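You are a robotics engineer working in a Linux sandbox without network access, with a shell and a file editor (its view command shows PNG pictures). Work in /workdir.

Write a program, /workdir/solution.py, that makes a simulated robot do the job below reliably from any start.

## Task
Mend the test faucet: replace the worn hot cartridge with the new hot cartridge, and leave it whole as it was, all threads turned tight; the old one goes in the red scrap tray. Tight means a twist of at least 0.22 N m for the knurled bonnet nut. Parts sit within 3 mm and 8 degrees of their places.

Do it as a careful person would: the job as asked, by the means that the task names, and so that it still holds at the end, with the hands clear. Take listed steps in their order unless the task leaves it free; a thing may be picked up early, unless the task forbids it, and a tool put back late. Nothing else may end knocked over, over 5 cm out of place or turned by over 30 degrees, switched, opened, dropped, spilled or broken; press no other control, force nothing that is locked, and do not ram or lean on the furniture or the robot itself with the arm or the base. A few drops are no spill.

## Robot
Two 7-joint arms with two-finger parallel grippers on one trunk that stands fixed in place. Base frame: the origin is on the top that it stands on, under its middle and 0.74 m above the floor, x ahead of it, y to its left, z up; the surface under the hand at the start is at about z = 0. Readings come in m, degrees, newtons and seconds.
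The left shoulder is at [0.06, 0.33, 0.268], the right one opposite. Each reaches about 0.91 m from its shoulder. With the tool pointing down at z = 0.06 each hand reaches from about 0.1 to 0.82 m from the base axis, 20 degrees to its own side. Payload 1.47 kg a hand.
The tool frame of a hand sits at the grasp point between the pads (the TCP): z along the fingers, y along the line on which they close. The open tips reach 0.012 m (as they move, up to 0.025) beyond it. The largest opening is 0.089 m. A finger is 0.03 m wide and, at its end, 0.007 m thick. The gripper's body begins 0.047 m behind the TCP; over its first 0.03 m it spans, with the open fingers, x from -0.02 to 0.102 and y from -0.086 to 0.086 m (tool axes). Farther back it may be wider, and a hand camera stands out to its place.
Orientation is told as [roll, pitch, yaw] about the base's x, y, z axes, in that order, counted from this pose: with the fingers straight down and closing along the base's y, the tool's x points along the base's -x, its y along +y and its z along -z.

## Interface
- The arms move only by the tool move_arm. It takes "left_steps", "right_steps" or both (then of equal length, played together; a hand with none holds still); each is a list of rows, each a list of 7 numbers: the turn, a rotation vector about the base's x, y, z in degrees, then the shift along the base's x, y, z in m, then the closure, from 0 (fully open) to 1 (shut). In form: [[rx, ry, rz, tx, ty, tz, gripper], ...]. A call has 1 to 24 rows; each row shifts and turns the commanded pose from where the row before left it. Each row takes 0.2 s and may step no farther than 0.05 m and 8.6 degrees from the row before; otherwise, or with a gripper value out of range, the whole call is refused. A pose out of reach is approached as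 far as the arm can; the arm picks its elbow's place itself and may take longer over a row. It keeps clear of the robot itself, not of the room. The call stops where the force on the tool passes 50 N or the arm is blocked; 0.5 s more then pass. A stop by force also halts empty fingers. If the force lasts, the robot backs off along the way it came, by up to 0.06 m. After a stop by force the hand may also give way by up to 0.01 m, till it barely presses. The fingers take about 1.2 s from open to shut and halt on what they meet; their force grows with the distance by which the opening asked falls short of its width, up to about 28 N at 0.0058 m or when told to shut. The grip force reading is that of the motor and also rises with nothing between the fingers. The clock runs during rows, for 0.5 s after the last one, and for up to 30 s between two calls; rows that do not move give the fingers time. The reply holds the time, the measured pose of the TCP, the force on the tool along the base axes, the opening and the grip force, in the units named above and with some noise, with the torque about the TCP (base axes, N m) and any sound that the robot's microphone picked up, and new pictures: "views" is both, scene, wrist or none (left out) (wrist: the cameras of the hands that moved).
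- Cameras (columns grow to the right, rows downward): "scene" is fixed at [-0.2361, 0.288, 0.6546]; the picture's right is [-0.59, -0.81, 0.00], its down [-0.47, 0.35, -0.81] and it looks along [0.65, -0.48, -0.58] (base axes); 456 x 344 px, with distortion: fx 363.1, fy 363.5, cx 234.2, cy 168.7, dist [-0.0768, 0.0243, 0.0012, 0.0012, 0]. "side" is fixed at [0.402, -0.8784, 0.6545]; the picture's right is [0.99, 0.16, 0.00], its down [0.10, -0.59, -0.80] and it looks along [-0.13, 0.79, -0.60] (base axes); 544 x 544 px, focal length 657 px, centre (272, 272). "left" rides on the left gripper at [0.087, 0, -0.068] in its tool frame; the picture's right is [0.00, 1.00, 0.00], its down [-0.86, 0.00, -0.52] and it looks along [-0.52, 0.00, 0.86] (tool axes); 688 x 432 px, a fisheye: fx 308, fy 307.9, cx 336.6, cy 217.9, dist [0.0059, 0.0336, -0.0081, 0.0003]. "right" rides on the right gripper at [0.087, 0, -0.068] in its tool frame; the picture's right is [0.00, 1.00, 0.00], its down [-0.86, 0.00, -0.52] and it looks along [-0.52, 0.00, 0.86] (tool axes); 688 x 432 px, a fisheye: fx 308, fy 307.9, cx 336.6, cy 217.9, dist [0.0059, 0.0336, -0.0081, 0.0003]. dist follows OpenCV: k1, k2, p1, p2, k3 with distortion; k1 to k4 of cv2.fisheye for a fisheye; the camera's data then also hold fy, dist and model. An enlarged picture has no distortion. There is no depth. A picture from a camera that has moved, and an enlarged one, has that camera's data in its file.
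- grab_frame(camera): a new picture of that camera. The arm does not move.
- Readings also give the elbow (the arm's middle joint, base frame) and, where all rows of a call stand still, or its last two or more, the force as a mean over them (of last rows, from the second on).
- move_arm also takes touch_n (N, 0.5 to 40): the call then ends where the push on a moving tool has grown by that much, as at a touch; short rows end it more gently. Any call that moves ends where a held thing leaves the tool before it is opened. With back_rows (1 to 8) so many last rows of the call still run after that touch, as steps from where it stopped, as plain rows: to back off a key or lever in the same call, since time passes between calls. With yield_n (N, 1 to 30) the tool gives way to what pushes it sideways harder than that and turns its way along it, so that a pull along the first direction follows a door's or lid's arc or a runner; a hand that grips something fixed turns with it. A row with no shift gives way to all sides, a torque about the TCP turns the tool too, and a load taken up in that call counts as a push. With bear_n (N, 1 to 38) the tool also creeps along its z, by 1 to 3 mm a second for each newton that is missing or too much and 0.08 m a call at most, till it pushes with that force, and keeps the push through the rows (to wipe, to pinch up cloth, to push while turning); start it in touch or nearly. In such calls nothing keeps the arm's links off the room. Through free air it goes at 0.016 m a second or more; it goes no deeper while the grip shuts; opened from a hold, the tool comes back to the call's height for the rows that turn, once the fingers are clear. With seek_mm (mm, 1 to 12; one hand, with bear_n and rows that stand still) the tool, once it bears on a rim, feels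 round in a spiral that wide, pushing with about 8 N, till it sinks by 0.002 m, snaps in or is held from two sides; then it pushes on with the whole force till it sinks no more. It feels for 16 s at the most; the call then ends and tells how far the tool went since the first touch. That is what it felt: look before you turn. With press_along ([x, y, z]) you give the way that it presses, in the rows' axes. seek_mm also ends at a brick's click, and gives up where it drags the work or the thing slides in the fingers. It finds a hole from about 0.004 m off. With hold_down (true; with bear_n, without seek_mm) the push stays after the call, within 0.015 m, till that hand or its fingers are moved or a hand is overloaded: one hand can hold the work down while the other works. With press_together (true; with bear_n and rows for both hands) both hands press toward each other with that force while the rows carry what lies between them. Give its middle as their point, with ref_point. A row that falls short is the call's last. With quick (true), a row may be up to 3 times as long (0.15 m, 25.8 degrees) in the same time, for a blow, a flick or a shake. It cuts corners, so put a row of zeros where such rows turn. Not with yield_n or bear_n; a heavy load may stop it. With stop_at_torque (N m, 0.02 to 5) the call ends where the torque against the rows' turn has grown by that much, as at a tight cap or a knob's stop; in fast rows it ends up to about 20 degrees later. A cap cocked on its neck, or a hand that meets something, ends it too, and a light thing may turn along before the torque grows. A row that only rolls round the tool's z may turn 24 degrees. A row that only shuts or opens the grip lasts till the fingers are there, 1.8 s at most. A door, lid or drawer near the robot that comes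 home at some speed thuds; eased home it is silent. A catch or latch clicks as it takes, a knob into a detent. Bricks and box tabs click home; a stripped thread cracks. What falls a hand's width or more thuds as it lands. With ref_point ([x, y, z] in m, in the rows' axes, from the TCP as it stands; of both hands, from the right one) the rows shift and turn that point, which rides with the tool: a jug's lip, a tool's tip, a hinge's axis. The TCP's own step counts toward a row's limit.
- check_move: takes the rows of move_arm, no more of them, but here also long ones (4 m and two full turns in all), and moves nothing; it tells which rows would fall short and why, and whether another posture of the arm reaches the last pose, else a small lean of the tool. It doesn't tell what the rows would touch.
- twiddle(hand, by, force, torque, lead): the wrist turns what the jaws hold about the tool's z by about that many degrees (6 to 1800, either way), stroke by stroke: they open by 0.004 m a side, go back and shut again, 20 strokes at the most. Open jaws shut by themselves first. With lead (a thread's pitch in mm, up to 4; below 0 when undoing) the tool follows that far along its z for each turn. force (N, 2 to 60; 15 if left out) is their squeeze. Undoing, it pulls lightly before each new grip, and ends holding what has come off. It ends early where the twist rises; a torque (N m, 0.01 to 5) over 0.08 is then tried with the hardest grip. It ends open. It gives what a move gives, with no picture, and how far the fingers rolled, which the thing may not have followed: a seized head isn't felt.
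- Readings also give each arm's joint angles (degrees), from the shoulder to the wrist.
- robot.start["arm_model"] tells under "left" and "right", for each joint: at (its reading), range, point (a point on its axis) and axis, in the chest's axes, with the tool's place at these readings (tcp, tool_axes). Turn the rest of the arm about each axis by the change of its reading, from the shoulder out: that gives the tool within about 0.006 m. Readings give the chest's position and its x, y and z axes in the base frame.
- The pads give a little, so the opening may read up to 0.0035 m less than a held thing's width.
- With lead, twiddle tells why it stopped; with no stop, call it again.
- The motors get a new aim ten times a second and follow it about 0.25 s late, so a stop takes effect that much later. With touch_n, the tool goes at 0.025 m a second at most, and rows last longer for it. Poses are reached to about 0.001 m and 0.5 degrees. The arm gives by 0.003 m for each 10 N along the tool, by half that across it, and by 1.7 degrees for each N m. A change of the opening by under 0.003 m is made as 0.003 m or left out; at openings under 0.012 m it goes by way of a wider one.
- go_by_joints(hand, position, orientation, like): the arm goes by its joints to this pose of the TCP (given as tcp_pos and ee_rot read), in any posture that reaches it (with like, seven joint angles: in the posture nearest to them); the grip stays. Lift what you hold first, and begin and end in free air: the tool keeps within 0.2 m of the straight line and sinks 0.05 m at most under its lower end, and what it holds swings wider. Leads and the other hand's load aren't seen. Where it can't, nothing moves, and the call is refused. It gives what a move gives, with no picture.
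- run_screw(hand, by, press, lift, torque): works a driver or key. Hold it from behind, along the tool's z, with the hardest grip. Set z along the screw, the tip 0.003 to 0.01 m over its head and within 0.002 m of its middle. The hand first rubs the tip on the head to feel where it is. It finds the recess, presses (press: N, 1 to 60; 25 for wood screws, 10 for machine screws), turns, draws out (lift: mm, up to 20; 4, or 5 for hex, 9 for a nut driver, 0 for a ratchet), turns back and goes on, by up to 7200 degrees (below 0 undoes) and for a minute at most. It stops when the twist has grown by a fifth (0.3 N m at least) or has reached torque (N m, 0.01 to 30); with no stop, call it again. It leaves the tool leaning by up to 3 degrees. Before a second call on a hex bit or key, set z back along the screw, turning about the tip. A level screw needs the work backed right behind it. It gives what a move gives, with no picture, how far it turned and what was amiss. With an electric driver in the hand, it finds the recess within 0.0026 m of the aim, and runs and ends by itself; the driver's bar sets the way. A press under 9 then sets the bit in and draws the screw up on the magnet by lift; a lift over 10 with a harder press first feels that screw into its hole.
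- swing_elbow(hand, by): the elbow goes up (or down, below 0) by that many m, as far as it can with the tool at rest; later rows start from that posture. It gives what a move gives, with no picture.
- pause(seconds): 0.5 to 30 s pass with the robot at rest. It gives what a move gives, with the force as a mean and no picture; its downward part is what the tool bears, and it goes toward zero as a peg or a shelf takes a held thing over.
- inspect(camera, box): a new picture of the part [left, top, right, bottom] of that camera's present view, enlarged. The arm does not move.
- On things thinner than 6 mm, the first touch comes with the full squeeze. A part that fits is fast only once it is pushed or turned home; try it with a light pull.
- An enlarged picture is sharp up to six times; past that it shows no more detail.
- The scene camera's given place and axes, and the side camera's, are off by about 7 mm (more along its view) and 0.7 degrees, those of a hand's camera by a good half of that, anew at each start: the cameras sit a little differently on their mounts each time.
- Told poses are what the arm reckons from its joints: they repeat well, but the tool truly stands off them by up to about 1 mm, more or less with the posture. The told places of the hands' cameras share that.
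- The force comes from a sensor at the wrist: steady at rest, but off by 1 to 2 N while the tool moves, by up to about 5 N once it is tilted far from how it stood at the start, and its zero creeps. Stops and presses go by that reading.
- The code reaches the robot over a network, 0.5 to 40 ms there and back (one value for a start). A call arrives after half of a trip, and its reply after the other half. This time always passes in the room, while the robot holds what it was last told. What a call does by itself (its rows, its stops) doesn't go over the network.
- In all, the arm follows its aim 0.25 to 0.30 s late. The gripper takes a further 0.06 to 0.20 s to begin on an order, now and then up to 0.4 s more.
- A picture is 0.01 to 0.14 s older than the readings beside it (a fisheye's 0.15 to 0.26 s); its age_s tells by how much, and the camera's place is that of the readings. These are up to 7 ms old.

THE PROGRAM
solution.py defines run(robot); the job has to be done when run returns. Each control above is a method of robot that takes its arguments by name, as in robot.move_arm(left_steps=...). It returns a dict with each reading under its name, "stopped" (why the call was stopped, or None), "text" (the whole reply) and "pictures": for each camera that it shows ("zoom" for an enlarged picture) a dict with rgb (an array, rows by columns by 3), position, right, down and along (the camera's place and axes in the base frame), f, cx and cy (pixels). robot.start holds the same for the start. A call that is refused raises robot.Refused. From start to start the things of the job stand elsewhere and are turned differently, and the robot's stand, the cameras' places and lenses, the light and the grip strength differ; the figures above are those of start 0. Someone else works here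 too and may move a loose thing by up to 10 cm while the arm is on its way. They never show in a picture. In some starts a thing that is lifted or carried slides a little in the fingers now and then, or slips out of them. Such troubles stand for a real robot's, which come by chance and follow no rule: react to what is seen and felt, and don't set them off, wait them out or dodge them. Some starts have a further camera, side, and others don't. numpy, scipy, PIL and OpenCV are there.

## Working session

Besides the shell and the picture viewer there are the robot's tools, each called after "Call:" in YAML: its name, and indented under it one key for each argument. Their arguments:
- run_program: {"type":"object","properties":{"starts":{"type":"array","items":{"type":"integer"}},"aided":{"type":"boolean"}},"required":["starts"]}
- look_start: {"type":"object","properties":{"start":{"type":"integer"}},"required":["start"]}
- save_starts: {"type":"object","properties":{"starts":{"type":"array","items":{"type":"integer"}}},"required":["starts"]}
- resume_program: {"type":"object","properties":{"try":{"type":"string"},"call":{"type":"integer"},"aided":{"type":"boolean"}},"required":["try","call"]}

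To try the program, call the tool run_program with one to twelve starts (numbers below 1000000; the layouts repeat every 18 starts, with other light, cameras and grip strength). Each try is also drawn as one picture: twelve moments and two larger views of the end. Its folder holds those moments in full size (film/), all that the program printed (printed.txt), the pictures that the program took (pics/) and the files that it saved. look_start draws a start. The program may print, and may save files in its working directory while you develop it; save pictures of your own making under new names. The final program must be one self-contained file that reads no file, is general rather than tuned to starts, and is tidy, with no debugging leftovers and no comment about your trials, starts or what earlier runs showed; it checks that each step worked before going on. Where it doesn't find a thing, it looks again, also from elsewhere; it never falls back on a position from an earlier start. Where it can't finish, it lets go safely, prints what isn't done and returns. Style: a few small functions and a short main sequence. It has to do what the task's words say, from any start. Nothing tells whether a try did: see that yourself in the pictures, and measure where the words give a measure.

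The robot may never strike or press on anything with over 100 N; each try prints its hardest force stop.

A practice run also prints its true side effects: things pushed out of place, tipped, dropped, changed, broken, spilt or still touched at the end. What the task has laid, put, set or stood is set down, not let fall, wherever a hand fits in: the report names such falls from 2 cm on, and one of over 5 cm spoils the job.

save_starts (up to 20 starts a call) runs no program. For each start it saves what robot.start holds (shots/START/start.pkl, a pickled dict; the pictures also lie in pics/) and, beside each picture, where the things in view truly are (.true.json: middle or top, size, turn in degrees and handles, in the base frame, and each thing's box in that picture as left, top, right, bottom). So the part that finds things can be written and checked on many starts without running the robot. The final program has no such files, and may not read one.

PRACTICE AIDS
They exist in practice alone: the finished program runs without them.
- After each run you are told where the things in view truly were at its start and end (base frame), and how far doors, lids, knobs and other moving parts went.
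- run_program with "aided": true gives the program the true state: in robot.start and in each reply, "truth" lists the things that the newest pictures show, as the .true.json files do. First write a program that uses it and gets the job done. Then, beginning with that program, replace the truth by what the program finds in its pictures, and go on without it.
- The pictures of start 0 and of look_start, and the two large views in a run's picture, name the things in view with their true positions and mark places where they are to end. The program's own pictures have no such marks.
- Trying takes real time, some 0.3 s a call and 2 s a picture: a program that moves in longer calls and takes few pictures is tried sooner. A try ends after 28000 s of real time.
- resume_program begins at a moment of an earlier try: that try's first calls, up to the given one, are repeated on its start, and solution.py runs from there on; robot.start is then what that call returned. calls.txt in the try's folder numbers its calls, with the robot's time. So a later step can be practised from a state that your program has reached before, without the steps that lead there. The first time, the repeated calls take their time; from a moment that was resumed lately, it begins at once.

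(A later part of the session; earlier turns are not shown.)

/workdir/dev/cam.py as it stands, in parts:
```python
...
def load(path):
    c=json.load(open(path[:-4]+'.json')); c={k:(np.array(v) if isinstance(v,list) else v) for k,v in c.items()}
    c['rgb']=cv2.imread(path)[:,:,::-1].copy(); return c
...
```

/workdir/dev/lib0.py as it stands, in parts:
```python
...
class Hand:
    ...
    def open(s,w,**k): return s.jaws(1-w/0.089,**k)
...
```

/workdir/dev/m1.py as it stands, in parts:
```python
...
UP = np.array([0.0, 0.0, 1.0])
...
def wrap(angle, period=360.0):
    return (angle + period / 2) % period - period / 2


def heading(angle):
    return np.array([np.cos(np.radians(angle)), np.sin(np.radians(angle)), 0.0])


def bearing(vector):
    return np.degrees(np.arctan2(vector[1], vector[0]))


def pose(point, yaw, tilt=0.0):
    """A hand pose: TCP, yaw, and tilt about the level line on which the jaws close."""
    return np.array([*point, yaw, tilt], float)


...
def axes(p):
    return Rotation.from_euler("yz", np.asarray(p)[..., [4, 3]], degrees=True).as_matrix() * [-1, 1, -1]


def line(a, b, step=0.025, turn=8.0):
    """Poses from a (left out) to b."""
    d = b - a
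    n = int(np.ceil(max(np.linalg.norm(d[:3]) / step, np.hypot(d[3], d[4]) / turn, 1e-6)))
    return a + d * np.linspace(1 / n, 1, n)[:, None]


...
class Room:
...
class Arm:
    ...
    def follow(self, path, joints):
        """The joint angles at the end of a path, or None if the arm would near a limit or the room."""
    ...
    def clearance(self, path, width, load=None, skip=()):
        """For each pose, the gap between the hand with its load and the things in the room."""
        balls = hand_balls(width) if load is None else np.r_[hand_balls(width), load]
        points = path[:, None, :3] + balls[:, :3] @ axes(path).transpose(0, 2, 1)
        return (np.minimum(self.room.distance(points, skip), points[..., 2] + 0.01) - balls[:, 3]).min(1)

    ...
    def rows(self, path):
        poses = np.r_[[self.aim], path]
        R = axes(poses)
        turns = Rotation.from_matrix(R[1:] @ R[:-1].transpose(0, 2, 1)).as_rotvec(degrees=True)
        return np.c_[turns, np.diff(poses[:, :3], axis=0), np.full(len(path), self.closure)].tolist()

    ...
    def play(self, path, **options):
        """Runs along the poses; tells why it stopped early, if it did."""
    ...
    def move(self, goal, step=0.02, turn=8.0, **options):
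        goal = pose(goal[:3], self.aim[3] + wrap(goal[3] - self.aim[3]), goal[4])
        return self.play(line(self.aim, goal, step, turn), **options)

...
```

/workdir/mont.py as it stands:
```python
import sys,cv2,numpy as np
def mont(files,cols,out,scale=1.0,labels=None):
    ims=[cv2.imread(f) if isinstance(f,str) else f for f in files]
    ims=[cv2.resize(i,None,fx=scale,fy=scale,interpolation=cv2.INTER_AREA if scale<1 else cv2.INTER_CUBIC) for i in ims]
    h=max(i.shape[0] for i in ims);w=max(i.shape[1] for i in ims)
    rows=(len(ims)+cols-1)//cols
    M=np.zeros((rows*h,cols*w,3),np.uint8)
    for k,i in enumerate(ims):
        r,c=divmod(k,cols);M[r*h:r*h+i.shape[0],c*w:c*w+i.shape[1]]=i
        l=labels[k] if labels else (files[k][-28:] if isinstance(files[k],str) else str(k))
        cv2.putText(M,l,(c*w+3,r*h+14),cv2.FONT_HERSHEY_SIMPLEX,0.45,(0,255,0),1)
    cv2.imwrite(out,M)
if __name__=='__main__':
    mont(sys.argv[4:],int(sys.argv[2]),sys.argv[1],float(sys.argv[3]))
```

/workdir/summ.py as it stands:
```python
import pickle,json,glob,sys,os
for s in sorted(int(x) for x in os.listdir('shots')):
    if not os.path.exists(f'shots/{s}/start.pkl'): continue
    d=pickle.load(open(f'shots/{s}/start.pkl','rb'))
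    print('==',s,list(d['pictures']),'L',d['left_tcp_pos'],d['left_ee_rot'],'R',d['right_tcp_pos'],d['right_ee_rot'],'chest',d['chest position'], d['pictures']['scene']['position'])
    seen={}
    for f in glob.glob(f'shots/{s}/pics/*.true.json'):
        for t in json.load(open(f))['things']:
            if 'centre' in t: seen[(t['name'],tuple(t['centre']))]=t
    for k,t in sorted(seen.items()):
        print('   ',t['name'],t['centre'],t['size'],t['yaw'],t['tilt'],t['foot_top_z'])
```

```bash
cd /workdir && python3 summ.py | cut -c1-200 | head -150; cat shots/0/pics/000_scene.true.json | head -c 3000
```

```text
== 0 ['scene', 'right', 'left', 'side'] L [0.4628, -0.0113, 0.3553] [0.0, 0.0, 0.1] R [0.348, -0.3051, 0.3326] [0.0, 0.0, 0.1] chest [0.0, 0.0001, 0.2681] [-0.2361  0.288   0.6546]
    cold knob [0.424, -0.184, 0.092] [0.046, 0.046, 0.031] -45.0 0 [0.077, 0.108]
    hot cartridge [0.15, 0.081, 0.028] [0.019, 0.027, 0.056] 33.0 0 [0.0, 0.056]
    hot knob [0.283, -0.042, 0.092] [0.046, 0.046, 0.031] -45.0 0 [0.077, 0.108]
    leaflet [0.53, 0.108, 0.133] [0.42, 0.193, 0.265] -51.0 0 [0.0, 0.265]
    red scrap tray [0.509, -0.353, 0.011] [0.12, 0.09, 0.022] -45.0 0 [0.0, 0.022]
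    trim sleeve [0.283, -0.042, 0.048] [0.046, 0.046, 0.035] -45.0 0 [0.03, 0.065]
    trim sleeve [0.424, -0.184, 0.048] [0.046, 0.046, 0.035] -45.0 0 [0.03, 0.065]
== 1 ['scene', 'right', 'left', 'side'] L [0.3918, -0.0024, 0.4296] [0.1, -0.1, 0.0] R [0.3644, -0.3299, 0.4166] [0.0, -0.1, 0.1] chest [-0.0, 0.0002, 0.268] [-0.3452 -0.106   0.688 ]
    cold knob [0.354, -0.184, 0.092] [0.046, 0.046, 0.031] -45.0 0 [0.077, 0.108]
    hot cartridge [0.257, 0.077, 0.028] [0.019, 0.027, 0.056] 86.0 0 [0.0, 0.056]
    hot knob [0.212, -0.042, 0.092] [0.046, 0.046, 0.031] -45.0 0 [0.077, 0.108]
    leaflet [0.526, 0.006, 0.133] [0.42, 0.193, 0.265] -42.0 0 [0.0, 0.265]
    red scrap tray [0.439, -0.353, 0.011] [0.12, 0.09, 0.022] -45.0 0 [0.0, 0.022]
    trim sleeve [0.212, -0.042, 0.048] [0.046, 0.046, 0.035] -45.0 0 [0.03, 0.065]
    trim sleeve [0.354, -0.184, 0.048] [0.046, 0.046, 0.035] -45.0 0 [0.03, 0.065]
== 2 ['scene', 'right', 'left', 'side'] L [0.3473, 0.3058, 0.4012] [0.1, 0.0, 0.0] R [0.462, 0.0045, 0.3685] [-0.1, -0.1, 0.2] chest [-0.0002, 0.0001, 0.268] [0.2635 0.8157 0.6836]
    cold knob [0.311, 0.071, 0.092] [0.046, 0.046, 0.031] -135.0 0 [0.077, 0.108]
    hot cartridge [0.564, 0.25, 0.028] [0.019, 0.027, 0.056] 35.0 0 [0.0, 0.056]
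    hot knob [0.453, 0.212, 0.092] [0.046, 0.046, 0.031] -135.0 0 [0.077, 0.108]
    leaflet [0.561, 0.005, 0.133] [0.42, 0.193, 0.265] -131.0 0 [0.0, 0.265]
    trim sleeve [0.311, 0.071, 0.048] [0.046, 0.046, 0.035] -135.0 0 [0.03, 0.065]
    trim sleeve [0.453, 0.212, 0.048] [0.046, 0.046, 0.035] -135.0 0 [0.03, 0.065]
== 3 ['scene', 'right', 'left', 'side'] L [0.3843, 0.0715, 0.4008] [0.0, 0.0, -0.1] R [0.3517, -0.3672, 0.4277] [0.0, 0.0, 0.1] chest [0.0001, -0.0002, 0.268] [ 0.5012 -0.7808  0.7726]
    cold knob [0.424, -0.184, 0.092] [0.046, 0.046, 0.031] -45.0 0 [0.077, 0.108]
    hot cartridge [0.244, 0.082, 0.028] [0.019, 0.027, 0.056] 55.0 0 [0.0, 0.056]
    hot knob [0.283, -0.042, 0.092] [0.046, 0.046, 0.031] -45.0 0 [0.077, 0.108]
    leaflet [0.5, 0.022, 0.133] [0.42, 0.193, 0.265] -44.0 0 [0.0, 0.265]
    trim sleeve [0.283, -0.042, 0.048] [0.046, 0.046, 0.035] -45.0 0 [0.03, 0.065]
    trim sleeve [0.424, -0.184, 0.048] [0.046, 0.046, 0.035] -45.0 0 [0.03, 0.065]
== 4 ['scene', 'right', 'left', 'side'] L [0.4625, -0.0096, 0.3591] [0.0, 0.0, 0.0] R [0.3828, -0.4096, 0.3786] [0.1, 0.0, 0.1] chest [0.0, -0.0001, 0.268] [-0.6043 -0.1269  1.0592]
    cold knob [0.354, -0.113, 0.092] [0.046, 0.046, 0.031] -45.0 0 [0.077, 0.108]
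    hot cartridge [0.158, -0.249, 0.028] [0.019, 0.027, 0.056] -60.0 0 [0.0, 0.056]
    hot knob [0.212, 0.028, 0.092] [0.046, 0.046, 0.031] -45.0 0 [0.077, 0.108]
    leaflet [0.516, -0.023, 0.133] [0.42, 0.193, 0.265] -43.0 0 [0.0, 0.265]
    red scrap tray [0.439, -0.283, 0.011] [0.12, 0.09, 0.022] -45.0 0 [0.0, 0.022]
    trim sleeve [0.212, 0.028, 0.048] [0.046, 0.046, 0.035] -45.0 0 [0.03, 0.065]
    trim sleeve [0.354, -0.113, 0.048] [0.046, 0.046, 0.035] -45.0 0 [0.03, 0.065]
== 5 ['scene', 'right', 'left', 'side'] L [0.3188, -0.0331, 0.3979] [0.0, 0.0, 0.0] R [0.4339, -0.48, 0.4033] [0.0, 0.0, 0.0] chest [-0.0, 0.0, 0.268] [-0.3942 -1.5341  1.1206]
    cold knob [0.27, -0.33, 0.092] [0.046, 0.046, 0.031] -90.0 0 [0.077, 0.108]
    hot cartridge [0.031, -0.184, 0.028] [0.019, 0.027, 0.056] 68.0 0 [0.0, 0.056]
    hot knob [0.27, -0.13, 0.092] [0.046, 0.046, 0.031] -90.0 0 [0.077, 0.108]
    leaflet [0.5, -0.362, 0.133] [0.42, 0.193, 0.265] -94.0 0 [0.0, 0.265]
    trim sleeve [0.27, -0.33, 0.048] [0.046, 0.046, 0.035] -90.0 0 [0.03, 0.065]
    trim sleeve [0.27, -0.13, 0.048] [0.046, 0.046, 0.035] -90.0 0 [0.03, 0.065]
== 6 ['scene', 'right', 'left', 'side'] L [0.523, 0.0328, 0.3359] [0.0, 0.0, 0.0] R [0.3316, -0.2085, 0.3583] [0.0, 0.0, 0.0] chest [0.0, 0.0, 0.268] [-0.1182  0.129   0.8744]
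    cold knob [0.389, -0.148, 0.092] [0.046, 0.046, 0.031] -45.0 0 [0.077, 0.108]
    hot cartridge [0.175, 0.115, 0.028] [0.019, 0.027, 0.056] 110.0 0 [0.0, 0.056]
    hot knob [0.247, -0.007, 0.092] [0.046, 0.046, 0.031] -45.0 0 [0.077, 0.108]
    leaflet [0.526, 0.109, 0.133] [0.42, 0.193, 0.265] -52.0 0 [0.0, 0.265]
    red scrap tray [0.474, -0.318, 0.011] [0.12, 0.09, 0.022] -45.0 0 [0.0, 0.022]
    trim sleeve [0.247, -0.007, 0.048] [0.046, 0.046, 0.035] -45.0 0 [0.03, 0.065]
    trim sleeve [0.389, -0.148, 0.048] [0.046, 0.046, 0.035] -45.0 0 [0.03, 0.065]
== 7 ['scene', 'right', 'left', 'side'] L [0.3908, -0.0218, 0.4239] [0.0, 0.0, 0.0] R [0.3313, -0.4792, 0.4113] [0.0, 0.0, 0.0] chest [0.0001, 0.0001, 0.2681] [-0.2176  0.3475  0.7241]
    cold knob [0.27, -0.33, 0.092] [0.046, 0.046, 0.031] -90.0 0 [0.077, 0.108]
    hot cartridge [0.088, -0.22, 0.028] [0.019, 0.027, 0.056] 66.0 0 [0.0, 0.056]
    hot knob [0.27, -0.13, 0.092] [0.046, 0.046, 0.031] -90.0 0 [0.077, 0.108]
    leaflet [0.472, -0.332, 0.133] [0.42, 0.193, 0.265] -95.0 0 [0.0, 0.265]
    red scrap tray [0.21, -0.51, 0.011] [0.12, 0.09, 0.022] -90.0 0 [0.0, 0.022]
    trim sleeve [0.27, -0.33, 0.048] [0.046, 0.046, 0.035] -90.0 0 [0.03, 0.065]
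    trim sleeve [0.27, -0.13, 0.048] [0.046, 0.046, 0.035] -90.0 0 [0.03, 0.065]
== 8 ['scene', 'right', 'left', 'side'] L [0.3875, -0.0563, 0.3127] [0.0, 0.0, 0.0] R [0.3898, -0.4479, 0.3425] [0.0, 0.1, 0.1] chest [0.0001, 0.0001, 0.2682] [ 0.3266 -0.9396  0.6711]
    cold knob [0.318, -0.148, 0.092] [0.046, 0.046, 0.031] -45.0 0 [0.077, 0.108]
    hot cartridge [0.096, -0.204, 0.028] [0.019, 0.027, 0.056] 9.0 0 [0.0, 0.056]
    hot knob [0.177, -0.007, 0.092] [0.046, 0.046, 0.031] -45.0 0 [0.077, 0.108]
    leaflet [0.493, 0.03, 0.133] [0.42, 0.193, 0.265] -41.0 0 [0.0, 0.265]
    red scrap tray [0.403, -0.318, 0.011] [0.12, 0.09, 0.022] -45.0 0 [0.0, 0.022]
    trim sleeve [0.177, -0.007, 0.048] [0.046, 0.046, 0.035] -45.0 0 [0.03, 0.065]
    trim sleeve [0.318, -0.148, 0.048] [0.046, 0.046, 0.035] -45.0 0 [0.03, 0.065]
== 9 ['scene', 'right', 'left', 'side'] L [0.3901, 0.4913, 0.4269] [0.0, 0.0, 0.0] R [0.4614, 0.0345, 0.3467] [0.0, 0.0, 0.1] chest [0.0002, 0.0001, 0.2681] [0.7223 0.7486 0.6705]
    cold knob [0.311, 0.071, 0.092] [0.046, 0.046, 0.031] -135.0 0 [0.077, 0.108]
    hot cartridge [0.439, 0.314, 0.028] [0.019, 0.027, 0.056] -169.0 0 [0.0, 0.056]
    hot knob [0.453, 0.212, 0.092] [0.046, 0.046, 0.031] -135.0 0 [0.077, 0.108]
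    leaflet [0.613, -0.02, 0.133] [0.42, 0.193, 0.265] -140.0 0 [0.0, 0.265]
    trim sleeve [0.311, 0.071, 0.048] [0.046, 0.046, 0.035] -135.0 0 [0.03, 0.065]
    trim sleeve [0.453, 0.212, 0.048] [0.046, 0.046, 0.035] -135.0 0 [0.03, 0.065]
== 10 ['scene', 'right', 'left', 'side'] L [0.3918, -0.0126, 0.4089] [0.0, 0.0, 0.0] R [0.3771, -0.4207, 0.4411] [0.0, -0.1, 0.0] chest [-0.0001, 0.0002, 0.2679] [ 0.5993 -0.6918  0.826 ]
    cold knob [0.389, -0.148, 0.092] [0.046, 0.046, 0.031] -45.0 0 [0.077, 0.108]
    hot cartridge [0.156, -0.254, 0.028] [0.019, 0.027, 0.056] -19.0 0 [0.0, 0.056]
    hot knob [0.247, -0.007, 0.092] [0.046, 0.046, 0.031] -45.0 0 [0.077, 0.108]
    leaflet [0.493, 0.06, 0.133] [0.42, 0.193, 0.265] -36.0 0 [0.0, 0.265]
    trim sleeve [0.247, -0.007, 0.048] [0.046, 0.046, 0.035] -45.0 0 [0.03, 0.065]
    trim sleeve [0.389, -0.148, 0.048] [0.046, 0.046, 0.035] -45.0 0 [0.03, 0.065]
== 11 ['scene', 'right', 'left', 'side'] L [0.3254, 0.329, 0.442] [0.1, 0.0, 0.0] R [0.4623, 0.0115, 0.3399] [0.0, 0.0, 0.0] chest [0.0001, -0.0001, 0.268] [0.3731 0.9445 0.6719]
    cold knob [0.311, 0.071, 0.092] [0.046, 0.046, 0.031] -135.0 0 [0.077, 0.108]
    hot cartridge [0.503, 0.462, 0.028] [0.019, 0.027, 0.056] 55.0 0 [0.0, 0.056]
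    hot knob [0.453, 0.212, 0.092] [0.046, 0.046, 0.031] -135.0 0 [0.077, 0.108]
    leaflet [0.573, -0.053, 0.133] [0.42, 0.193, 0.265] -132.0 0 [0.0, 0.265]
    trim sleeve [0.311, 0.071, 0.048] [0.046, 0.046, 0.035] -135.0 0 [0.03, 0.065]
    trim sleeve [0.453, 0.212, 0.048] [0.046, 0.046, 0.035] -135.0 0 [0.03, 0.065]
== 12 ['scene', 'right', 'left', 'side'] L [0.3888, -0.046, 0.3133] [-0.1, 0.0, 0.2] R [0.3005, -0.441, 0.4389] [0.0, 0.2, -0.1] chest [0.0, 0.0002, 0.268] [ 0.6783 -0.4996  0.8591]
    cold knob [0.354, -0.184, 0.092] [0.046, 0.046, 0.031] -45.0 0 [0.077, 0.108]
    hot cartridge [0.271, -0.248, 0.028] [0.019, 0.027, 0.056] 152.0 0 [0.0, 0.056]
    hot knob [0.212, -0.042, 0.092] [0.046, 0.046, 0.031] -45.0 0 [0.077, 0.108]
    leaflet [0.54, -0.024, 0.133] [0.42, 0.193, 0.265] -48.0 0 [0.0, 0.265]
    red scrap tray [0.439, -0.353, 0.011] [0.12, 0.09, 0.022] -45.0 0 [0.0, 0.022]
    trim sleeve [0.212, -0.042, 0.048] [0.046, 0.046, 0.035] -45.0 0 [0.03, 0.065]
    trim sleeve [0.354, -0.184, 0.048] [0.046, 0.046, 0.035] -45.0 0 [0.03, 0.065]
== 13 ['scene', 'right', 'left', 'side'] L [0.3914, 0.0098, 0.4072] [-0.1, -0.1, 0.0] R [0.3298, -0.3241, 0.3593] [0.0, 0.0, 0.0] chest [-0.0, -0.0, 0.2681] [ 0.1993 -0.8616  0.7283]
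    cold knob [0.424, -0.184, 0.092] [0.046, 0.046, 0.031] -45.0 0 [0.077, 0.108]
    hot cartridge [0.177, -0.101, 0.028] [0.019, 0.027, 0.056] 37.0 0 [0.0, 0.056]
    hot knob [0.283, -0.042, 0.092] [0.046, 0.046, 0.031] -45.0 0 [0.077, 0.108]
    leaflet [0.583, -0.051, 0.133] [0.42, 0.193, 0.265] -55.0 0 [0.0, 0.265]
    red scrap tray [0.509, -0.353, 0.011] [0.12, 0.09, 0.022] -45.0 0 [0.0, 0.022]
    trim sleeve [0.283, -0.042, 0.048] [0.046, 0.046, 0.035] -45.0 0 [0.03, 0.065]
    trim sleeve [0.424, -0.184, 0.048] [0.046, 0.046, 0.035] -45.0 0 [0.03, 0.065]
== 14 ['scene', 'right', 'left', 'side'] L [0.3915, 0.0114, 0.4026] [-0.1, 0.0, 0.0] R [0.4162, -0.4017, 0.3331] [-0.1, -0.1, 0.1] chest [0.0, -0.0, 0.2681] [ 0.7461 -0.4831  0.8813]
    cold knob [0.424, -0.184, 0.092] [0.046, 0.046, 0.031] -45.0 0 [0.077, 0.108]
    hot cartridge [0.109, 0.105, 0.028] [0.019, 0.027, 0.056] -9.0 0 [0.0, 0.056]
    hot knob [0.283, -0.042, 0.092] [0.046, 0.046, 0.031] -45.0 0 [0.077, 0.108]
    leaflet [0.469, 0.048, 0.133] [0.42, 0.193, 0.265] -32.0 0 [0.0, 0.265]
    red scrap tray [0.509, -0.353, 0.011] [0.12, 0.09, 0.022] -45.0 0 [0.0, 0.022]
    trim sleeve [0.283, -0.042, 0.048] [0.046, 0.046, 0.035] -45.0 0 [0.03, 0.065]
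    trim sleeve [0.424, -0.184, 0.048] [0.046, 0.046, 0.035] -45.0 0 [0.03, 0.065]
== 16 ['scene', 'right', 'left', 'side'] L [0.4031, 0.4951, 0.4282] [0.0, 0.0, 0.0] R [0.3915, -0.0052, 0.441] [-0.1, 0.0, 0.0] chest [0.0, -0.0001, 0.268] [-0.3316  0.0971  0.8256]
    cold knob [0.311, 0.071, 0.092] [0.046, 0.046, 0.031] -135.0 0 [0.077, 0.108]
    hot cartridge [0.288, 0.195, 0.028] [0.019, 0.027, 0.056] -102.0 0 [0.0, 0.056]
    hot knob [0.453, 0.212, 0.092] [0.046, 0.046, 0.031] -135.0 0 [0.077, 0.108]
    leaflet [0.624, 0.024, 0.133] [0.42, 0.193, 0.265] -139.0 0 [0.0, 0.265]
    trim sleeve [0.311, 0.071, 0.048] [0.046, 0.046, 0.035] -135.0 0 [0.03, 0.065]
    trim sleeve [0.453, 0.212, 0.048] [0.046, 0.046, 0.035] -135.0 0 [0.03, 0.065]
== 17 ['scene', 'right', 'left', 'side'] L [0.3376, 0.3161, 0.3948] [0.0, 0.1, 0.0] R [0.3196, 0.024, 0.4073] [0.0, 0.0, 0.0] chest [0.0001, -0.0001, 0.2679] [-0.2482  0.0298  0.8727]
    cold knob [0.311, 0.071, 0.092] [0.046, 0.046, 0.031] -135.0 0 [0.077, 0.108]
    hot cartridge [0.567, 0.265, 0.028] [0.019, 0.027, 0.056] -26.0 0 [0.0, 0.056]
    hot knob [0.453, 0.212, 0.092] [0.046, 0.046, 0.031] -135.0 0 [0.077, 0.108]
    leaflet [0.598, 0.035, 0.133] [0.42, 0.193, 0.265] -139.0 0 [0.0, 0.265]
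    red scrap tray [0.141, -0.014, 0.011] [0.12, 0.09, 0.022] -135.0 0 [0.0, 0.022]
    trim sleeve [0.311, 0.071, 0.048] [0.046, 0.046, 0.035] -135.0 0 [0.03, 0.065]
    trim sleeve [0.453, 0.212, 0.048] [0.046, 0.046, 0.035] -135.0 0 [0.03, 0.065]
{"time_s": 0.0, "things": [{"name": "hot cartridge", "centre": [0.15, 0.081, 0.028], "size": [0.019, 0.027, 0.056], "yaw": 33.0, "tilt": 0, "foot_top_z": [0.0, 0.056], "box": [195, 283, 206, 305]}, {"name": "trim sleeve", "centre": [0.283, -0.042, 0.048], "size": [0.046, 0.046, 0.035], "yaw": -45.0, "tilt": 0, "foot_top_z": [0.03, 0.065], "box": [205, 217, 226, 237]}, {"name": "trim sleeve", "centre": [0.424, -0.184, 0.048], "size": [0.046, 0.046, 0.035], "yaw": -45.0, "tilt": 0, "foot_top_z": [0.03, 0.065], "box": [220, 173, 238, 185]}, {"name": "hot knob", "centre": [0.283, -0.042, 0.092], "size": [0.046, 0.046, 0.031], "yaw": -45.0, "tilt": 0, "foot_top_z": [0.077, 0.108], "box": [204, 200, 225, 220]}, {"name": "cold knob", "centre": [0.424, -0.184, 0.092], "size": [0.046, 0.046, 0.031], "yaw": -45.0, "tilt": 0, "foot_top_z": [0.077, 0.108], "box": [220, 154, 237, 165]}, {"name": "red scrap tray", "top": [0.509, -0.353, 0.004], "size": [0.114, 0.084], "yaw": -45.0}, {"name": "leaflet", "centre": [0.53, 0.108, 0.133], "size": [0.42, 0.193, 0.265], "yaw": -51.0, "tilt": 0, "foot_top_z": [0.0, 0.265], "box": [41, 83, 181, 233]}, {"name": "red scrap tray", "centre": [0.509, -0.353, 0.011], "size": [0.12, 0.09, 0.022], "yaw": -45.0, "tilt": 0, "foot_top_z": [0.0, 0.022], "box": [240, 140, 272, 167]}]}
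```

View /workdir/runs/012_start2/film.png

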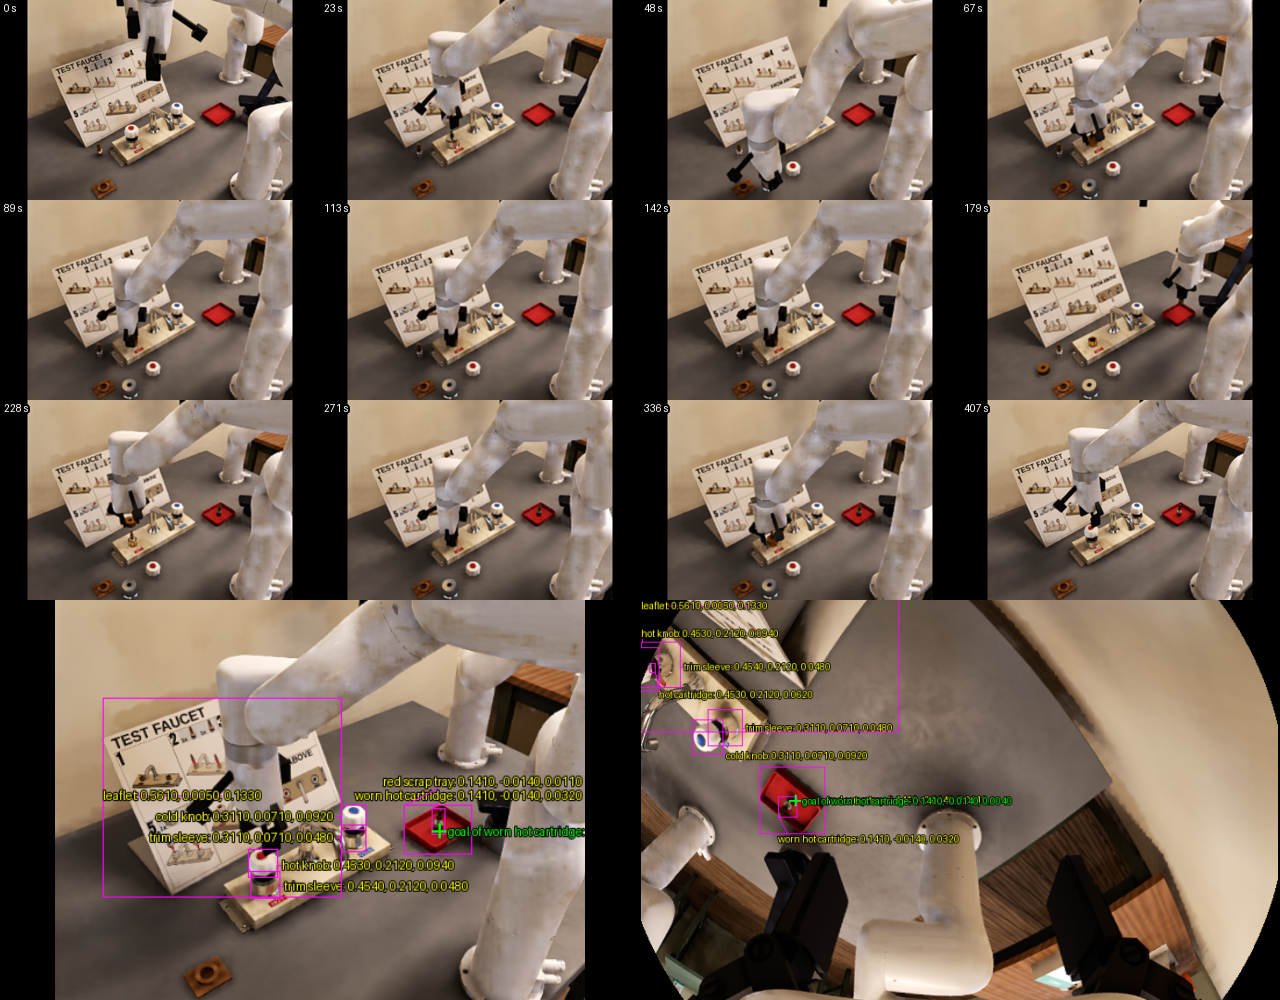

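```bash
cd /workdir && python3 mont.py view/a.png 4 0.55 shots/{0,1,4,5,7,9,11,14}/pics/000_{left,right}.png && ls runs/012_start2/pics | head -80 && cat runs/012_start2/calls.txt | cut -c1-160 | head -60
```

```text
000_left.json
000_left.png
000_right.json
000_right.png
000_scene.json
000_scene.png
000_side.json
000_side.png
017_left.json
017_left.png
020_left.json
020_left.png
039_left.json
039_left.png
043_left.json
043_left.png
135_left.json
135_left.png
138_left.json
138_left.png
154_left.json
154_left.png
155_left.json
155_left.png
160_left.json
160_left.png
170_left.json
170_left.png
176_left.json
176_left.png
179_left.json
179_left.png
183_left.json
183_left.png
189_left.json
189_left.png
192_left.json
192_left.png
197_left.json
197_left.png
203_left.json
203_left.png
206_left.json
206_left.png
209_left.json
209_left.png
216_left.json
216_left.png
297_left.json
297_left.png
300_left.json
300_left.png
304_left.json
304_left.png
311_left.json
311_left.png
314_left.json
314_left.png
317_left.json
317_left.png
323_left.json
323_left.png
327_left.json
327_left.png
331_left.json
331_left.png
337_left.json
337_left.png
340_left.json
340_left.png
343_left.json
343_left.png
350_left.json
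350_left.png
363_left.json
363_left.png
367_left.json
367_left.png
1 0.1 s check_move
2 5.4 s move_arm
3 7.0 s move_arm
4 7.0 s check_move
5 12.4 s move_arm
6 15.9 s move_arm
7 17.1 s move_arm
8 17.9 s move_arm
9 18.8 s move_arm
10 20.4 s move_arm
11 21.8 s move_arm
12 23.3 s move_arm
13 23.3 s grab_frame
14 23.6 s check_move
15 25.9 s move_arm
16 25.9 s grab_frame
17 26.9 s move_arm
18 28.4 s move_arm
19 29.8 s move_arm
20 30.9 s move_arm
21 32.1 s move_arm
22 32.1 s check_move
23 34.7 s move_arm
24 36.2 s move_arm
25 37.0 s move_arm
26 37.8 s move_arm
27 38.5 s move_arm
28 39.5 s move_arm
29 41.1 s move_arm
30 42.6 s move_arm
31 45.0 s move_arm
32 45.0 s grab_frame
33 45.2 s check_move
34 48.0 s move_arm
35 48.0 s grab_frame
36 49.0 s move_arm
37 50.5 s move_arm
38 51.9 s move_arm
39 53.1 s move_arm
40 54.4 s move_arm
41 54.5 s check_move
42 57.8 s move_arm
43 59.3 s move_arm
44 60.1 s move_arm
45 60.9 s move_arm
46 61.6 s move_arm
47 62.6 s move_arm
48 64.1 s move_arm
49 66.7 s move_arm
50 67.9 s move_arm
51 69.6 s move_arm
52 70.4 s move_arm
53 71.2 s move_arm
54 71.9 s move_arm
55 73.5 s move_arm
56 76.0 s move_arm
57 77.8 s move_arm
58 79.6 s move_arm
59 80.4 s move_arm
60 81.1 s move_arm
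```

View /workdir/view/a.png

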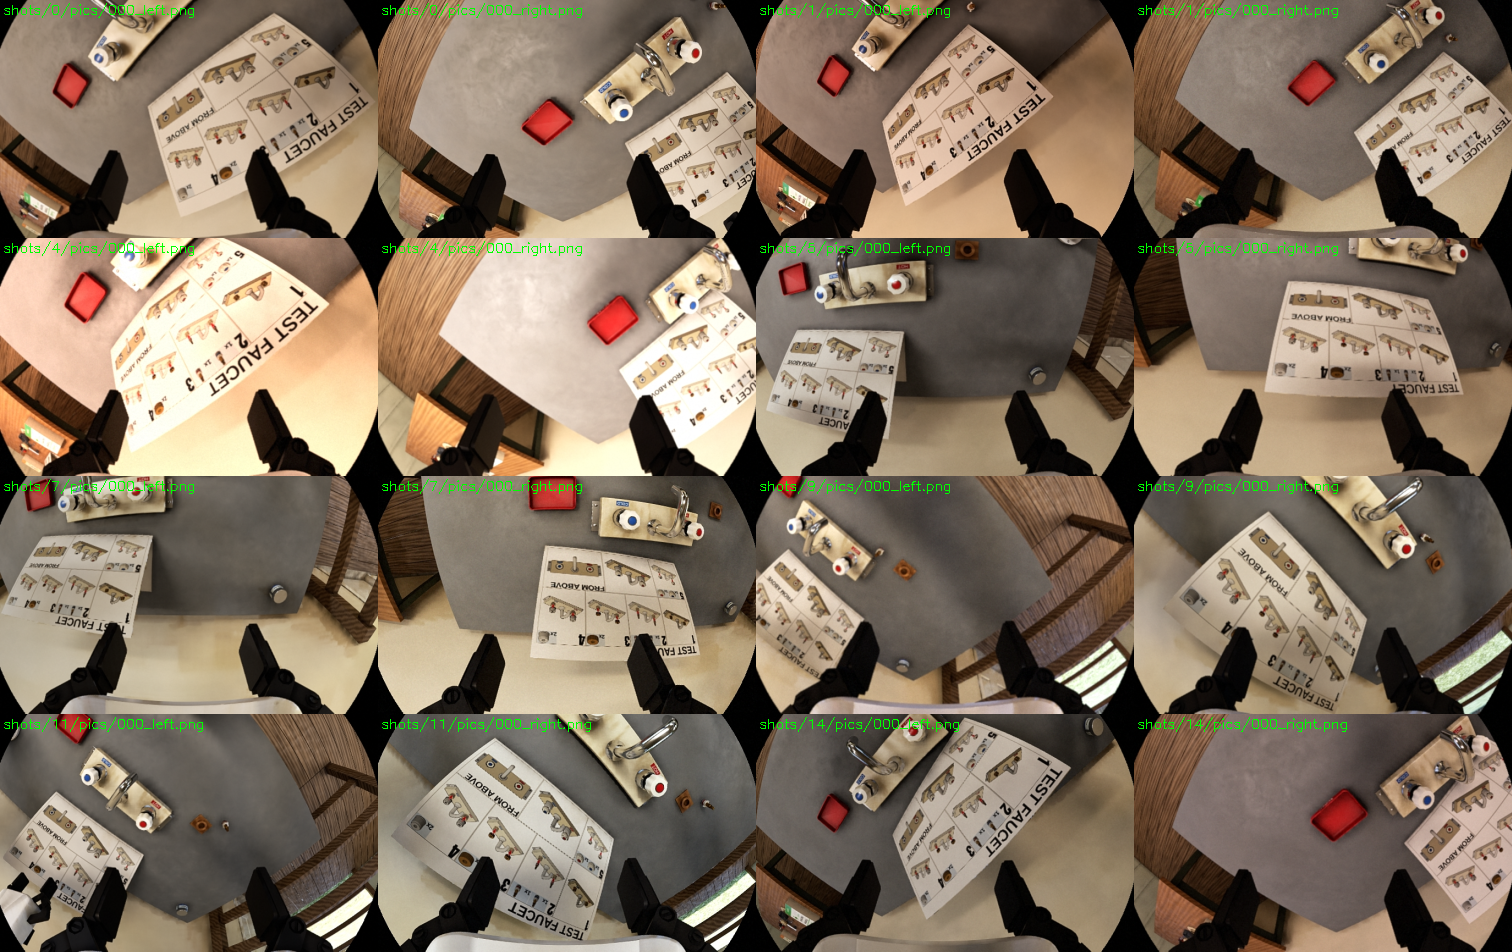

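```bash
cd /workdir && cat dev/e6.py dev/e7.py dev/e8.py | cut -c1-220; cat runs/009_start7/printed.txt | cut -c1-330 | head -70; python3 -c "
import pickle
d=pickle.load(open('shots/7/start.pkl','rb'))
for s in ('left','right'):
    for k,v in d['arm_model'][s].items(): print(s,k,v)
print(d.keys())
"
```

```text
def run(robot):
    L,R=setup(robot)
    R.grip=1-0.04/0.089
    H=np.array([0.2828,-0.0424,0])
    C=np.array([0.15,0.081,0])
    N=('knurled bonnet nut',)
    R.go(C+[0,0,0.11],yaw=-147)
    R.go(C+[0,0,0.05],yaw=-147)
    R.go(C+[0,0,0.05],yaw=-147)
    R.jaws(1,n=2,tag='grip')
    R.go(C+[0,0,0.2])
    R.go(H+[0,0,0.2],yaw=-45)
    R.go(H+[0,0,0.11],yaw=-45)
    R.go(H+[0,0,0.11],yaw=-45,views='wrist'); tr(R.r,('hot cartridge',))
    R.by([0,0,-0.03],n=15,touch_n=4,tag='PUT',views='wrist'); tr(R.r,('hot cartridge',))
    R.open(0.03)
    R.by([0,0,0.08],n=3,views='wrist'); tr(R.r,('hot cartridge',))
    R.zoom(H+[0,0,0.06],0.03)
    R.go(H+[0,0,0.2],yaw=-45)
    P=np.array([0.35,-0.31,0])
    R.open(0.055)
    R.go(P+[0,0,0.2],yaw=-45)
    R.go(P+[0,0,0.027],yaw=-45)
    R.go(P+[0,0,0.027],yaw=-45)
    R.jaws(1,n=2,tag='grip')
    R.go(P+[0,0,0.2],yaw=-45)
    R.go(H+[0,0,0.2],yaw=45)
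    R.go(H+[0,0,0.125],yaw=45)
    R.go(H+[0,0,0.125],yaw=45)
    R.by([0,0,-0.06],n=24,touch_n=4,tag='PUT',views='wrist'); tr(R.r,N)
    for k in range(12):
        R.by([0,0,-0.0005],rz=-120,n=12,tag='turn',stop_at_torque=0.3,bear_n=4)
        tr(robot.grab_frame(camera='right'),N)
        if R.r['stopped']: break
        R.open(0.048)
        R.go([*H[:2],R.pos[2]],yaw=45,turn=8.4)
        R.jaws(1,n=2,tag='grip')
def run(robot):
    L,R=setup(robot)
    C=[np.array(t['centre']) for t in robot.start['truth'] if t['name']=='hot cartridge'][0]; C[2]=0
    def chk(h,pts,verbose=False):
        p=h.pos; y=h.rpy[2]; rows=[]
        for q,yaw in pts:
            rows.append([0,0,float(yaw-y),*map(float,np.array(q)-p),0.66]); p=np.array(q); y=yaw
        r=robot.check_move(**{h.side+'_steps':rows})
        print(h.side,pts[-1][1],r['text'][:420].replace('\n',' | ')); 
        if verbose: print({k:v for k,v in r.items() if k!='text'})
    R.go([0.35,-0.55,0.35],yaw=-60)
    for yaw in (0,45,90,135,180,225,270):
        chk(L,[([0.3,-0.1,0.3],yaw),(C+[0,0,0.2],yaw),(C+[0,0,0.05],yaw)],yaw==0)
    L.go([0.3,0.4,0.38],yaw=30)
    for yaw in (45,0,-45,-90,-135,-180,-225):
        chk(R,[([0.35,-0.2,0.3],yaw),([0.2,-0.1,0.3],yaw),(C+[0,0,0.2],yaw),(C+[0,0,0.05],yaw)])
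    R.go([0.3,-0.1,0.3],yaw=-120)
    R.go([0.3,-0.1,0.3],yaw=-180,views='both')
def run(robot):
    L,R=setup(robot)
    L.go([0.3,0.33,0.38],yaw=30)
    R.go([0.38,-0.42,0.25],yaw=-80)
    R.go([0.38,-0.42,0.12],yaw=-80)
    robot.inspect(camera='side',box=[130,100,530,500])
    R.open(0.03)
    R.go([0.38,-0.42,0.12],yaw=-170)
    robot.inspect(camera='side',box=[130,100,530,500])
    R.open(0.089)
    robot.inspect(camera='side',box=[130,100,530,500])
    # level look at the faucet from its cold end
    R.go([0.5,-0.42,0.2],yaw=-180)
    R.go([0.55,-0.32,0.2],yaw=-225)
    R.go([0.55,-0.32,0.12],R=rotm(-225,pitch=-45),views='wrist')
    robot.inspect(camera='right',box=[190,60,490,360])
    R.go([0.45,-0.32,0.25],yaw=-200)
    R.go([0.3,-0.1,0.25],yaw=-200,views='wrist')
    R.go([0.25,-0.1,0.25],yaw=-250,views='wrist')
 t=2.2 [ 0.3505 -0.5502  0.3493] [  0.    0.2 -59.8] F [ 0.1 -0.5  0.7] T [0.07 0.01 0.01] w 0.0888 gf 0.0 j [-105.8, -38.8, 47.5, 116.8, 27.6, 91.7, 175.3]  []
left 0 left hand would fall short: row 2, 3 (row 2: the arm would meet the other arm; short by 0.199 m and 0.0 degrees; no clear posture reaches the last pose from here)
{'stopped': None, 'left hand would fall short': 'row 2, 3 (row 2: the arm would meet the other arm; short by 0.199 m and 0.0 degrees; no clear posture reaches the last pose from here)', 'truth': [{'name': 'hot cartridge', 'centre': [0.088, -0.22, 0.028], 'size': [0.019, 0.027, 0.056], 'yaw': 66.0, 'tilt': 0, 'foot_top_z': [0.0, 
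left 45 left hand would fall short: row 2, 3 (row 2: the arm would meet the other arm; short by 0.199 m and 0.0 degrees; no clear posture reaches the last pose from here; it does with the tool turned by [-30.0, 0.0, 0.0] degrees about the base axes)
left 90 left hand would fall short: row 2, 3 (row 2: the arm would meet the other arm; short by 0.199 m and 0.0 degrees; no clear posture reaches the last pose from here)
left 135 left hand would fall short: row 2, 3 (row 2: the arm would meet the other arm; short by 0.199 m and 0.0 degrees; no clear posture reaches the last pose from here)
left 180 left hand would fall short: row 2, 3 (row 2: the arm would meet the other arm; short by 0.199 m and 0.0 degrees; no clear posture reaches the last pose from here)
left 225 left hand would fall short: row 2, 3 (row 2: the arm would meet the other arm; short by 0.199 m and 0.0 degrees; no clear posture reaches the last pose from here; it does with the tool turned by [-11.0, -11.0, 0.0] degrees about the base axes)
left 270 left hand would fall short: row 2, 3 (row 2: the arm would meet the other arm; short by 0.199 m and 0.0 degrees; no clear posture reaches the last pose from here; it does with the tool turned by [-11.0, -11.0, 0.0] degrees about the base axes)
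 t=5.7 [0.3005 0.4003 0.3803] [-0.3  0.3 29.9] F [-0.3  0.2 -0.2] T [-0.03 -0.04  0.01] w 0.0888 gf 0.0 j [21.0, -47.2, -20.7, 126.6, -14.8, 98.5, -145.7]  []
right 45 right hand would fall short: row 3, 4 (row 3: the arm would meet the robot's body; short by 0.099 m and 0.0 degrees; no clear posture reaches the last pose from here; it does with the tool turned by [-21.0, -21.0, 0.0] degrees about the base axes)
right 0 right hand would fall short: row 3, 4 (row 3: the arm would meet the robot's body; short by 0.105 m and 0.0 degrees; no clear posture reaches the last pose from here)
right -45 right hand would fall short: row 2, 3, 4 (row 2: the arm would meet the robot's body; short by 0.079 m and 0.0 degrees; no clear posture reaches the last pose from here)
right -90 right hand would fall short: row 1, 2, 3, 4 (row 1: the arm would meet the robot's body; short by 0.105 m and 9.0 degrees; no clear posture reaches the last pose from here; it does with the tool turned by [-11.0, -11.0, 0.0] degrees about the base axes)
right -135 right hand would fall short: row 1, 2, 3, 4 (row 1: the arm would meet the robot's body; short by 0.184 m and 39.0 degrees; no clear posture reaches the last pose from here; it does with the tool turned by [-11.0, -11.0, 0.0] degrees about the base axes)
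right -180 right hand would fall short: row 1, 2, 3, 4 (row 1: the arm would meet the robot's body; short by 0.23 m and 78.0 degrees; no clear posture reaches the last pose from here)
right -225 right hand would fall short: row 1, 2, 3, 4 (row 1: the arm would meet the robot's body; short by 0.258 m and 121.0 degrees; no clear posture reaches the last pose from here)
 t=8.1 [ 0.3246 -0.3182  0.324 ] [  0.1   0.1 -91. ] F [-0.2 -0.1 -0.1] T [ 0.   -0.03  0.  ] w 0.0888 gf 0.1 j [-135.9, -105.1, 19.4, 123.6, 48.4, 154.6, 175.2]  ["right hand out of reach, approached as far as the arm can: row 9 (row 9: the arm would meet the robot's body; "]
 t=8.8 [ 0.3245 -0.3182  0.3239] [  0.1   0.  -91. ] F [-0.2 -0.2 -0.1] T [ 0.03 -0.02  0.  ] w 0.0888 gf 0.1 j [-135.9, -105.2, 19.3, 123.6, 48.4, 154.6, 175.3]  ["right hand out of reach, approached as far as the arm can: row 1 (row 1: the arm would meet the robot's body; "]
left at [40.87, 4.48, 6.32, 79.24, -0.49, 96.32, -132.87]
left range [[-175.0, 175.0], [-116.0, 118.0], [-175.0, 175.0], [-3.0, 181.0], [-175.0, 175.0], [-95.0, 178.0], [-175.0, 175.0]]
left point [[0.06, 0.33, 0.0], [0.06, 0.33, 0.0], [0.0773, 0.315, 0.2921], [0.1128, 0.2766, 0.2881], [0.3392, 0.0339, 0.4028], [0.3392, 0.0339, 0.4028], [0.3909, -0.0218, 0.3057]]
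left axis [[0.0, 0.0, -1.0], [0.6543, 0.7562, 0.0], [-0.059, 0.0511, -0.997], [0.7334, 0.6798, -0.0086], [-0.6764, 0.7283, -0.11], [0.7328, 0.6805, -0.0001], [0.0002, -0.0001, 1.0]]
left slides [False, False, False, False, False, False, False]
left tcp [0.3909, -0.0218, 0.1559]
left tool_axes [[-1.0, -0.0002, 0.0002], [-0.0002, 1.0, 0.0001], [-0.0002, 0.0001, -1.0]]
right at [-52.34, -31.33, 15.41, 114.1, 7.96, 96.28, 141.74]
right range [[-175.0, 175.0], [-116.0, 118.0], [-175.0, 175.0], [-3.0, 181.0], [-175.0, 175.0], [-95.0, 178.0], [-175.0, 175.0]]
right point [[0.06, -0.33, 0.0], [0.06, -0.33, 0.0], [-0.0331, -0.2094, 0.2503], [0.0044, -0.2351, 0.2766], [0.272, -0.4321, 0.3902], [0.272, -0.4321, 0.3902], [0.3316, -0.4791, 0.2932]]
right axis [[0.0, 0.0, 1.0], [0.7916, 0.611, 0.0], [-0.3177, 0.4116, 0.8542], [0.6245, 0.7687, -0.1382], [0.7811, -0.6149, 0.1089], [0.6186, 0.7857, -0.0006], [-0.0007, -0.0002, -1.0]]
right slides [False, False, False, False, False, False, False]
right tcp [0.3315, -0.4791, 0.1434]
right tool_axes [[-1.0, -0.0007, 0.0007], [-0.0007, 1.0, -0.0002], [-0.0007, -0.0002, -1.0]]
dict_keys(['stopped', 'text', 'clock', 'left_tcp_pos', 'left_ee_rot', 'left_wrist_force', 'left_ft_torque', 'left_width', 'left_grasp_force', 'left_joint angles', 'left_elbow', 'right_tcp_pos', 'right_ee_rot', 'right_wrist_force', 'right_ft_torque', 'right_width', 'right_grasp_force', 'right_joint angles', 'right_elbow', 'chest position', 'chest axes', 'pictures', 'arm_model'])
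```

```bash
cd /workdir && cat > dev/e9.py <<'EOF'
def log(arm, tag=''):
    pass
def run(robot):
    out=open('log.txt','w')
    room=Room(); L,R=[Arm(robot,s,room) for s in ('left','right')]
    T={t['name']:t for t in robot.start['truth'] if 'centre' in t}
    C=np.array(T['hot cartridge']['centre'])*[1,1,0]
    L.move(pose(L.base+heading(-20)*0.28+UP*0.42,L.aim[3]+20),0.04)
    b=bearing(C-R.base)
    # staging: camera outward
    b0=bearing(R.aim[:3]-R.base)
    R.closure=0.6
    y0=R.aim[3]
    sgn=1 if R.joints[6]>0 else -1
    print('start',R.joints,'bearing',b0,'cart bearing',b,np.linalg.norm(C-R.base),file=out)
    st=pose(R.base+heading(30)*0.3+UP*0.3, 30+(180 if wrap(y0-b0)>0 else -180))
    R.play(line(R.aim,st,0.04,8.4))
    print('staged',R.pose,R.joints,R.reply['right_elbow'],R.reply['text'][-200:] if 'reach' in R.reply['text'] else '',file=out)
    for tilt in (-20,-30,-40,30,40):
        for d in ((180,150,210,120,240) if tilt<0 else (40,-40,70,-70)):
            yaw=R.aim[3]+wrap(b+d-R.aim[3])
            g=pose(C+UP*0.05,yaw,tilt)
            back=g.copy(); back[:3]-=axes(g)[:,2]*0.10
            hi=back.copy(); hi[:3]-=axes(g)[:,2]*0.08; hi[2]=0.25
            path=np.r_[line(R.aim,hi,0.06,20),line(hi,back,0.05),line(back,g,0.035)]
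            r=robot.check_move(right_steps=R.rows(path))
            print(tilt,d,'n',len(path),'clear %.3f'%R.clearance(path,0.03).min(),'mine',R.follow(np.r_[line(R.aim,hi),line(hi,back),line(back,g)],R.joints) is not None,r['text'].split('truth')[0][:260].replace('\n',' | '),file=out)
    out.close()
EOF
cat dev/m1.py dev/e9.py > solution.py
```

```text
(no output)
```

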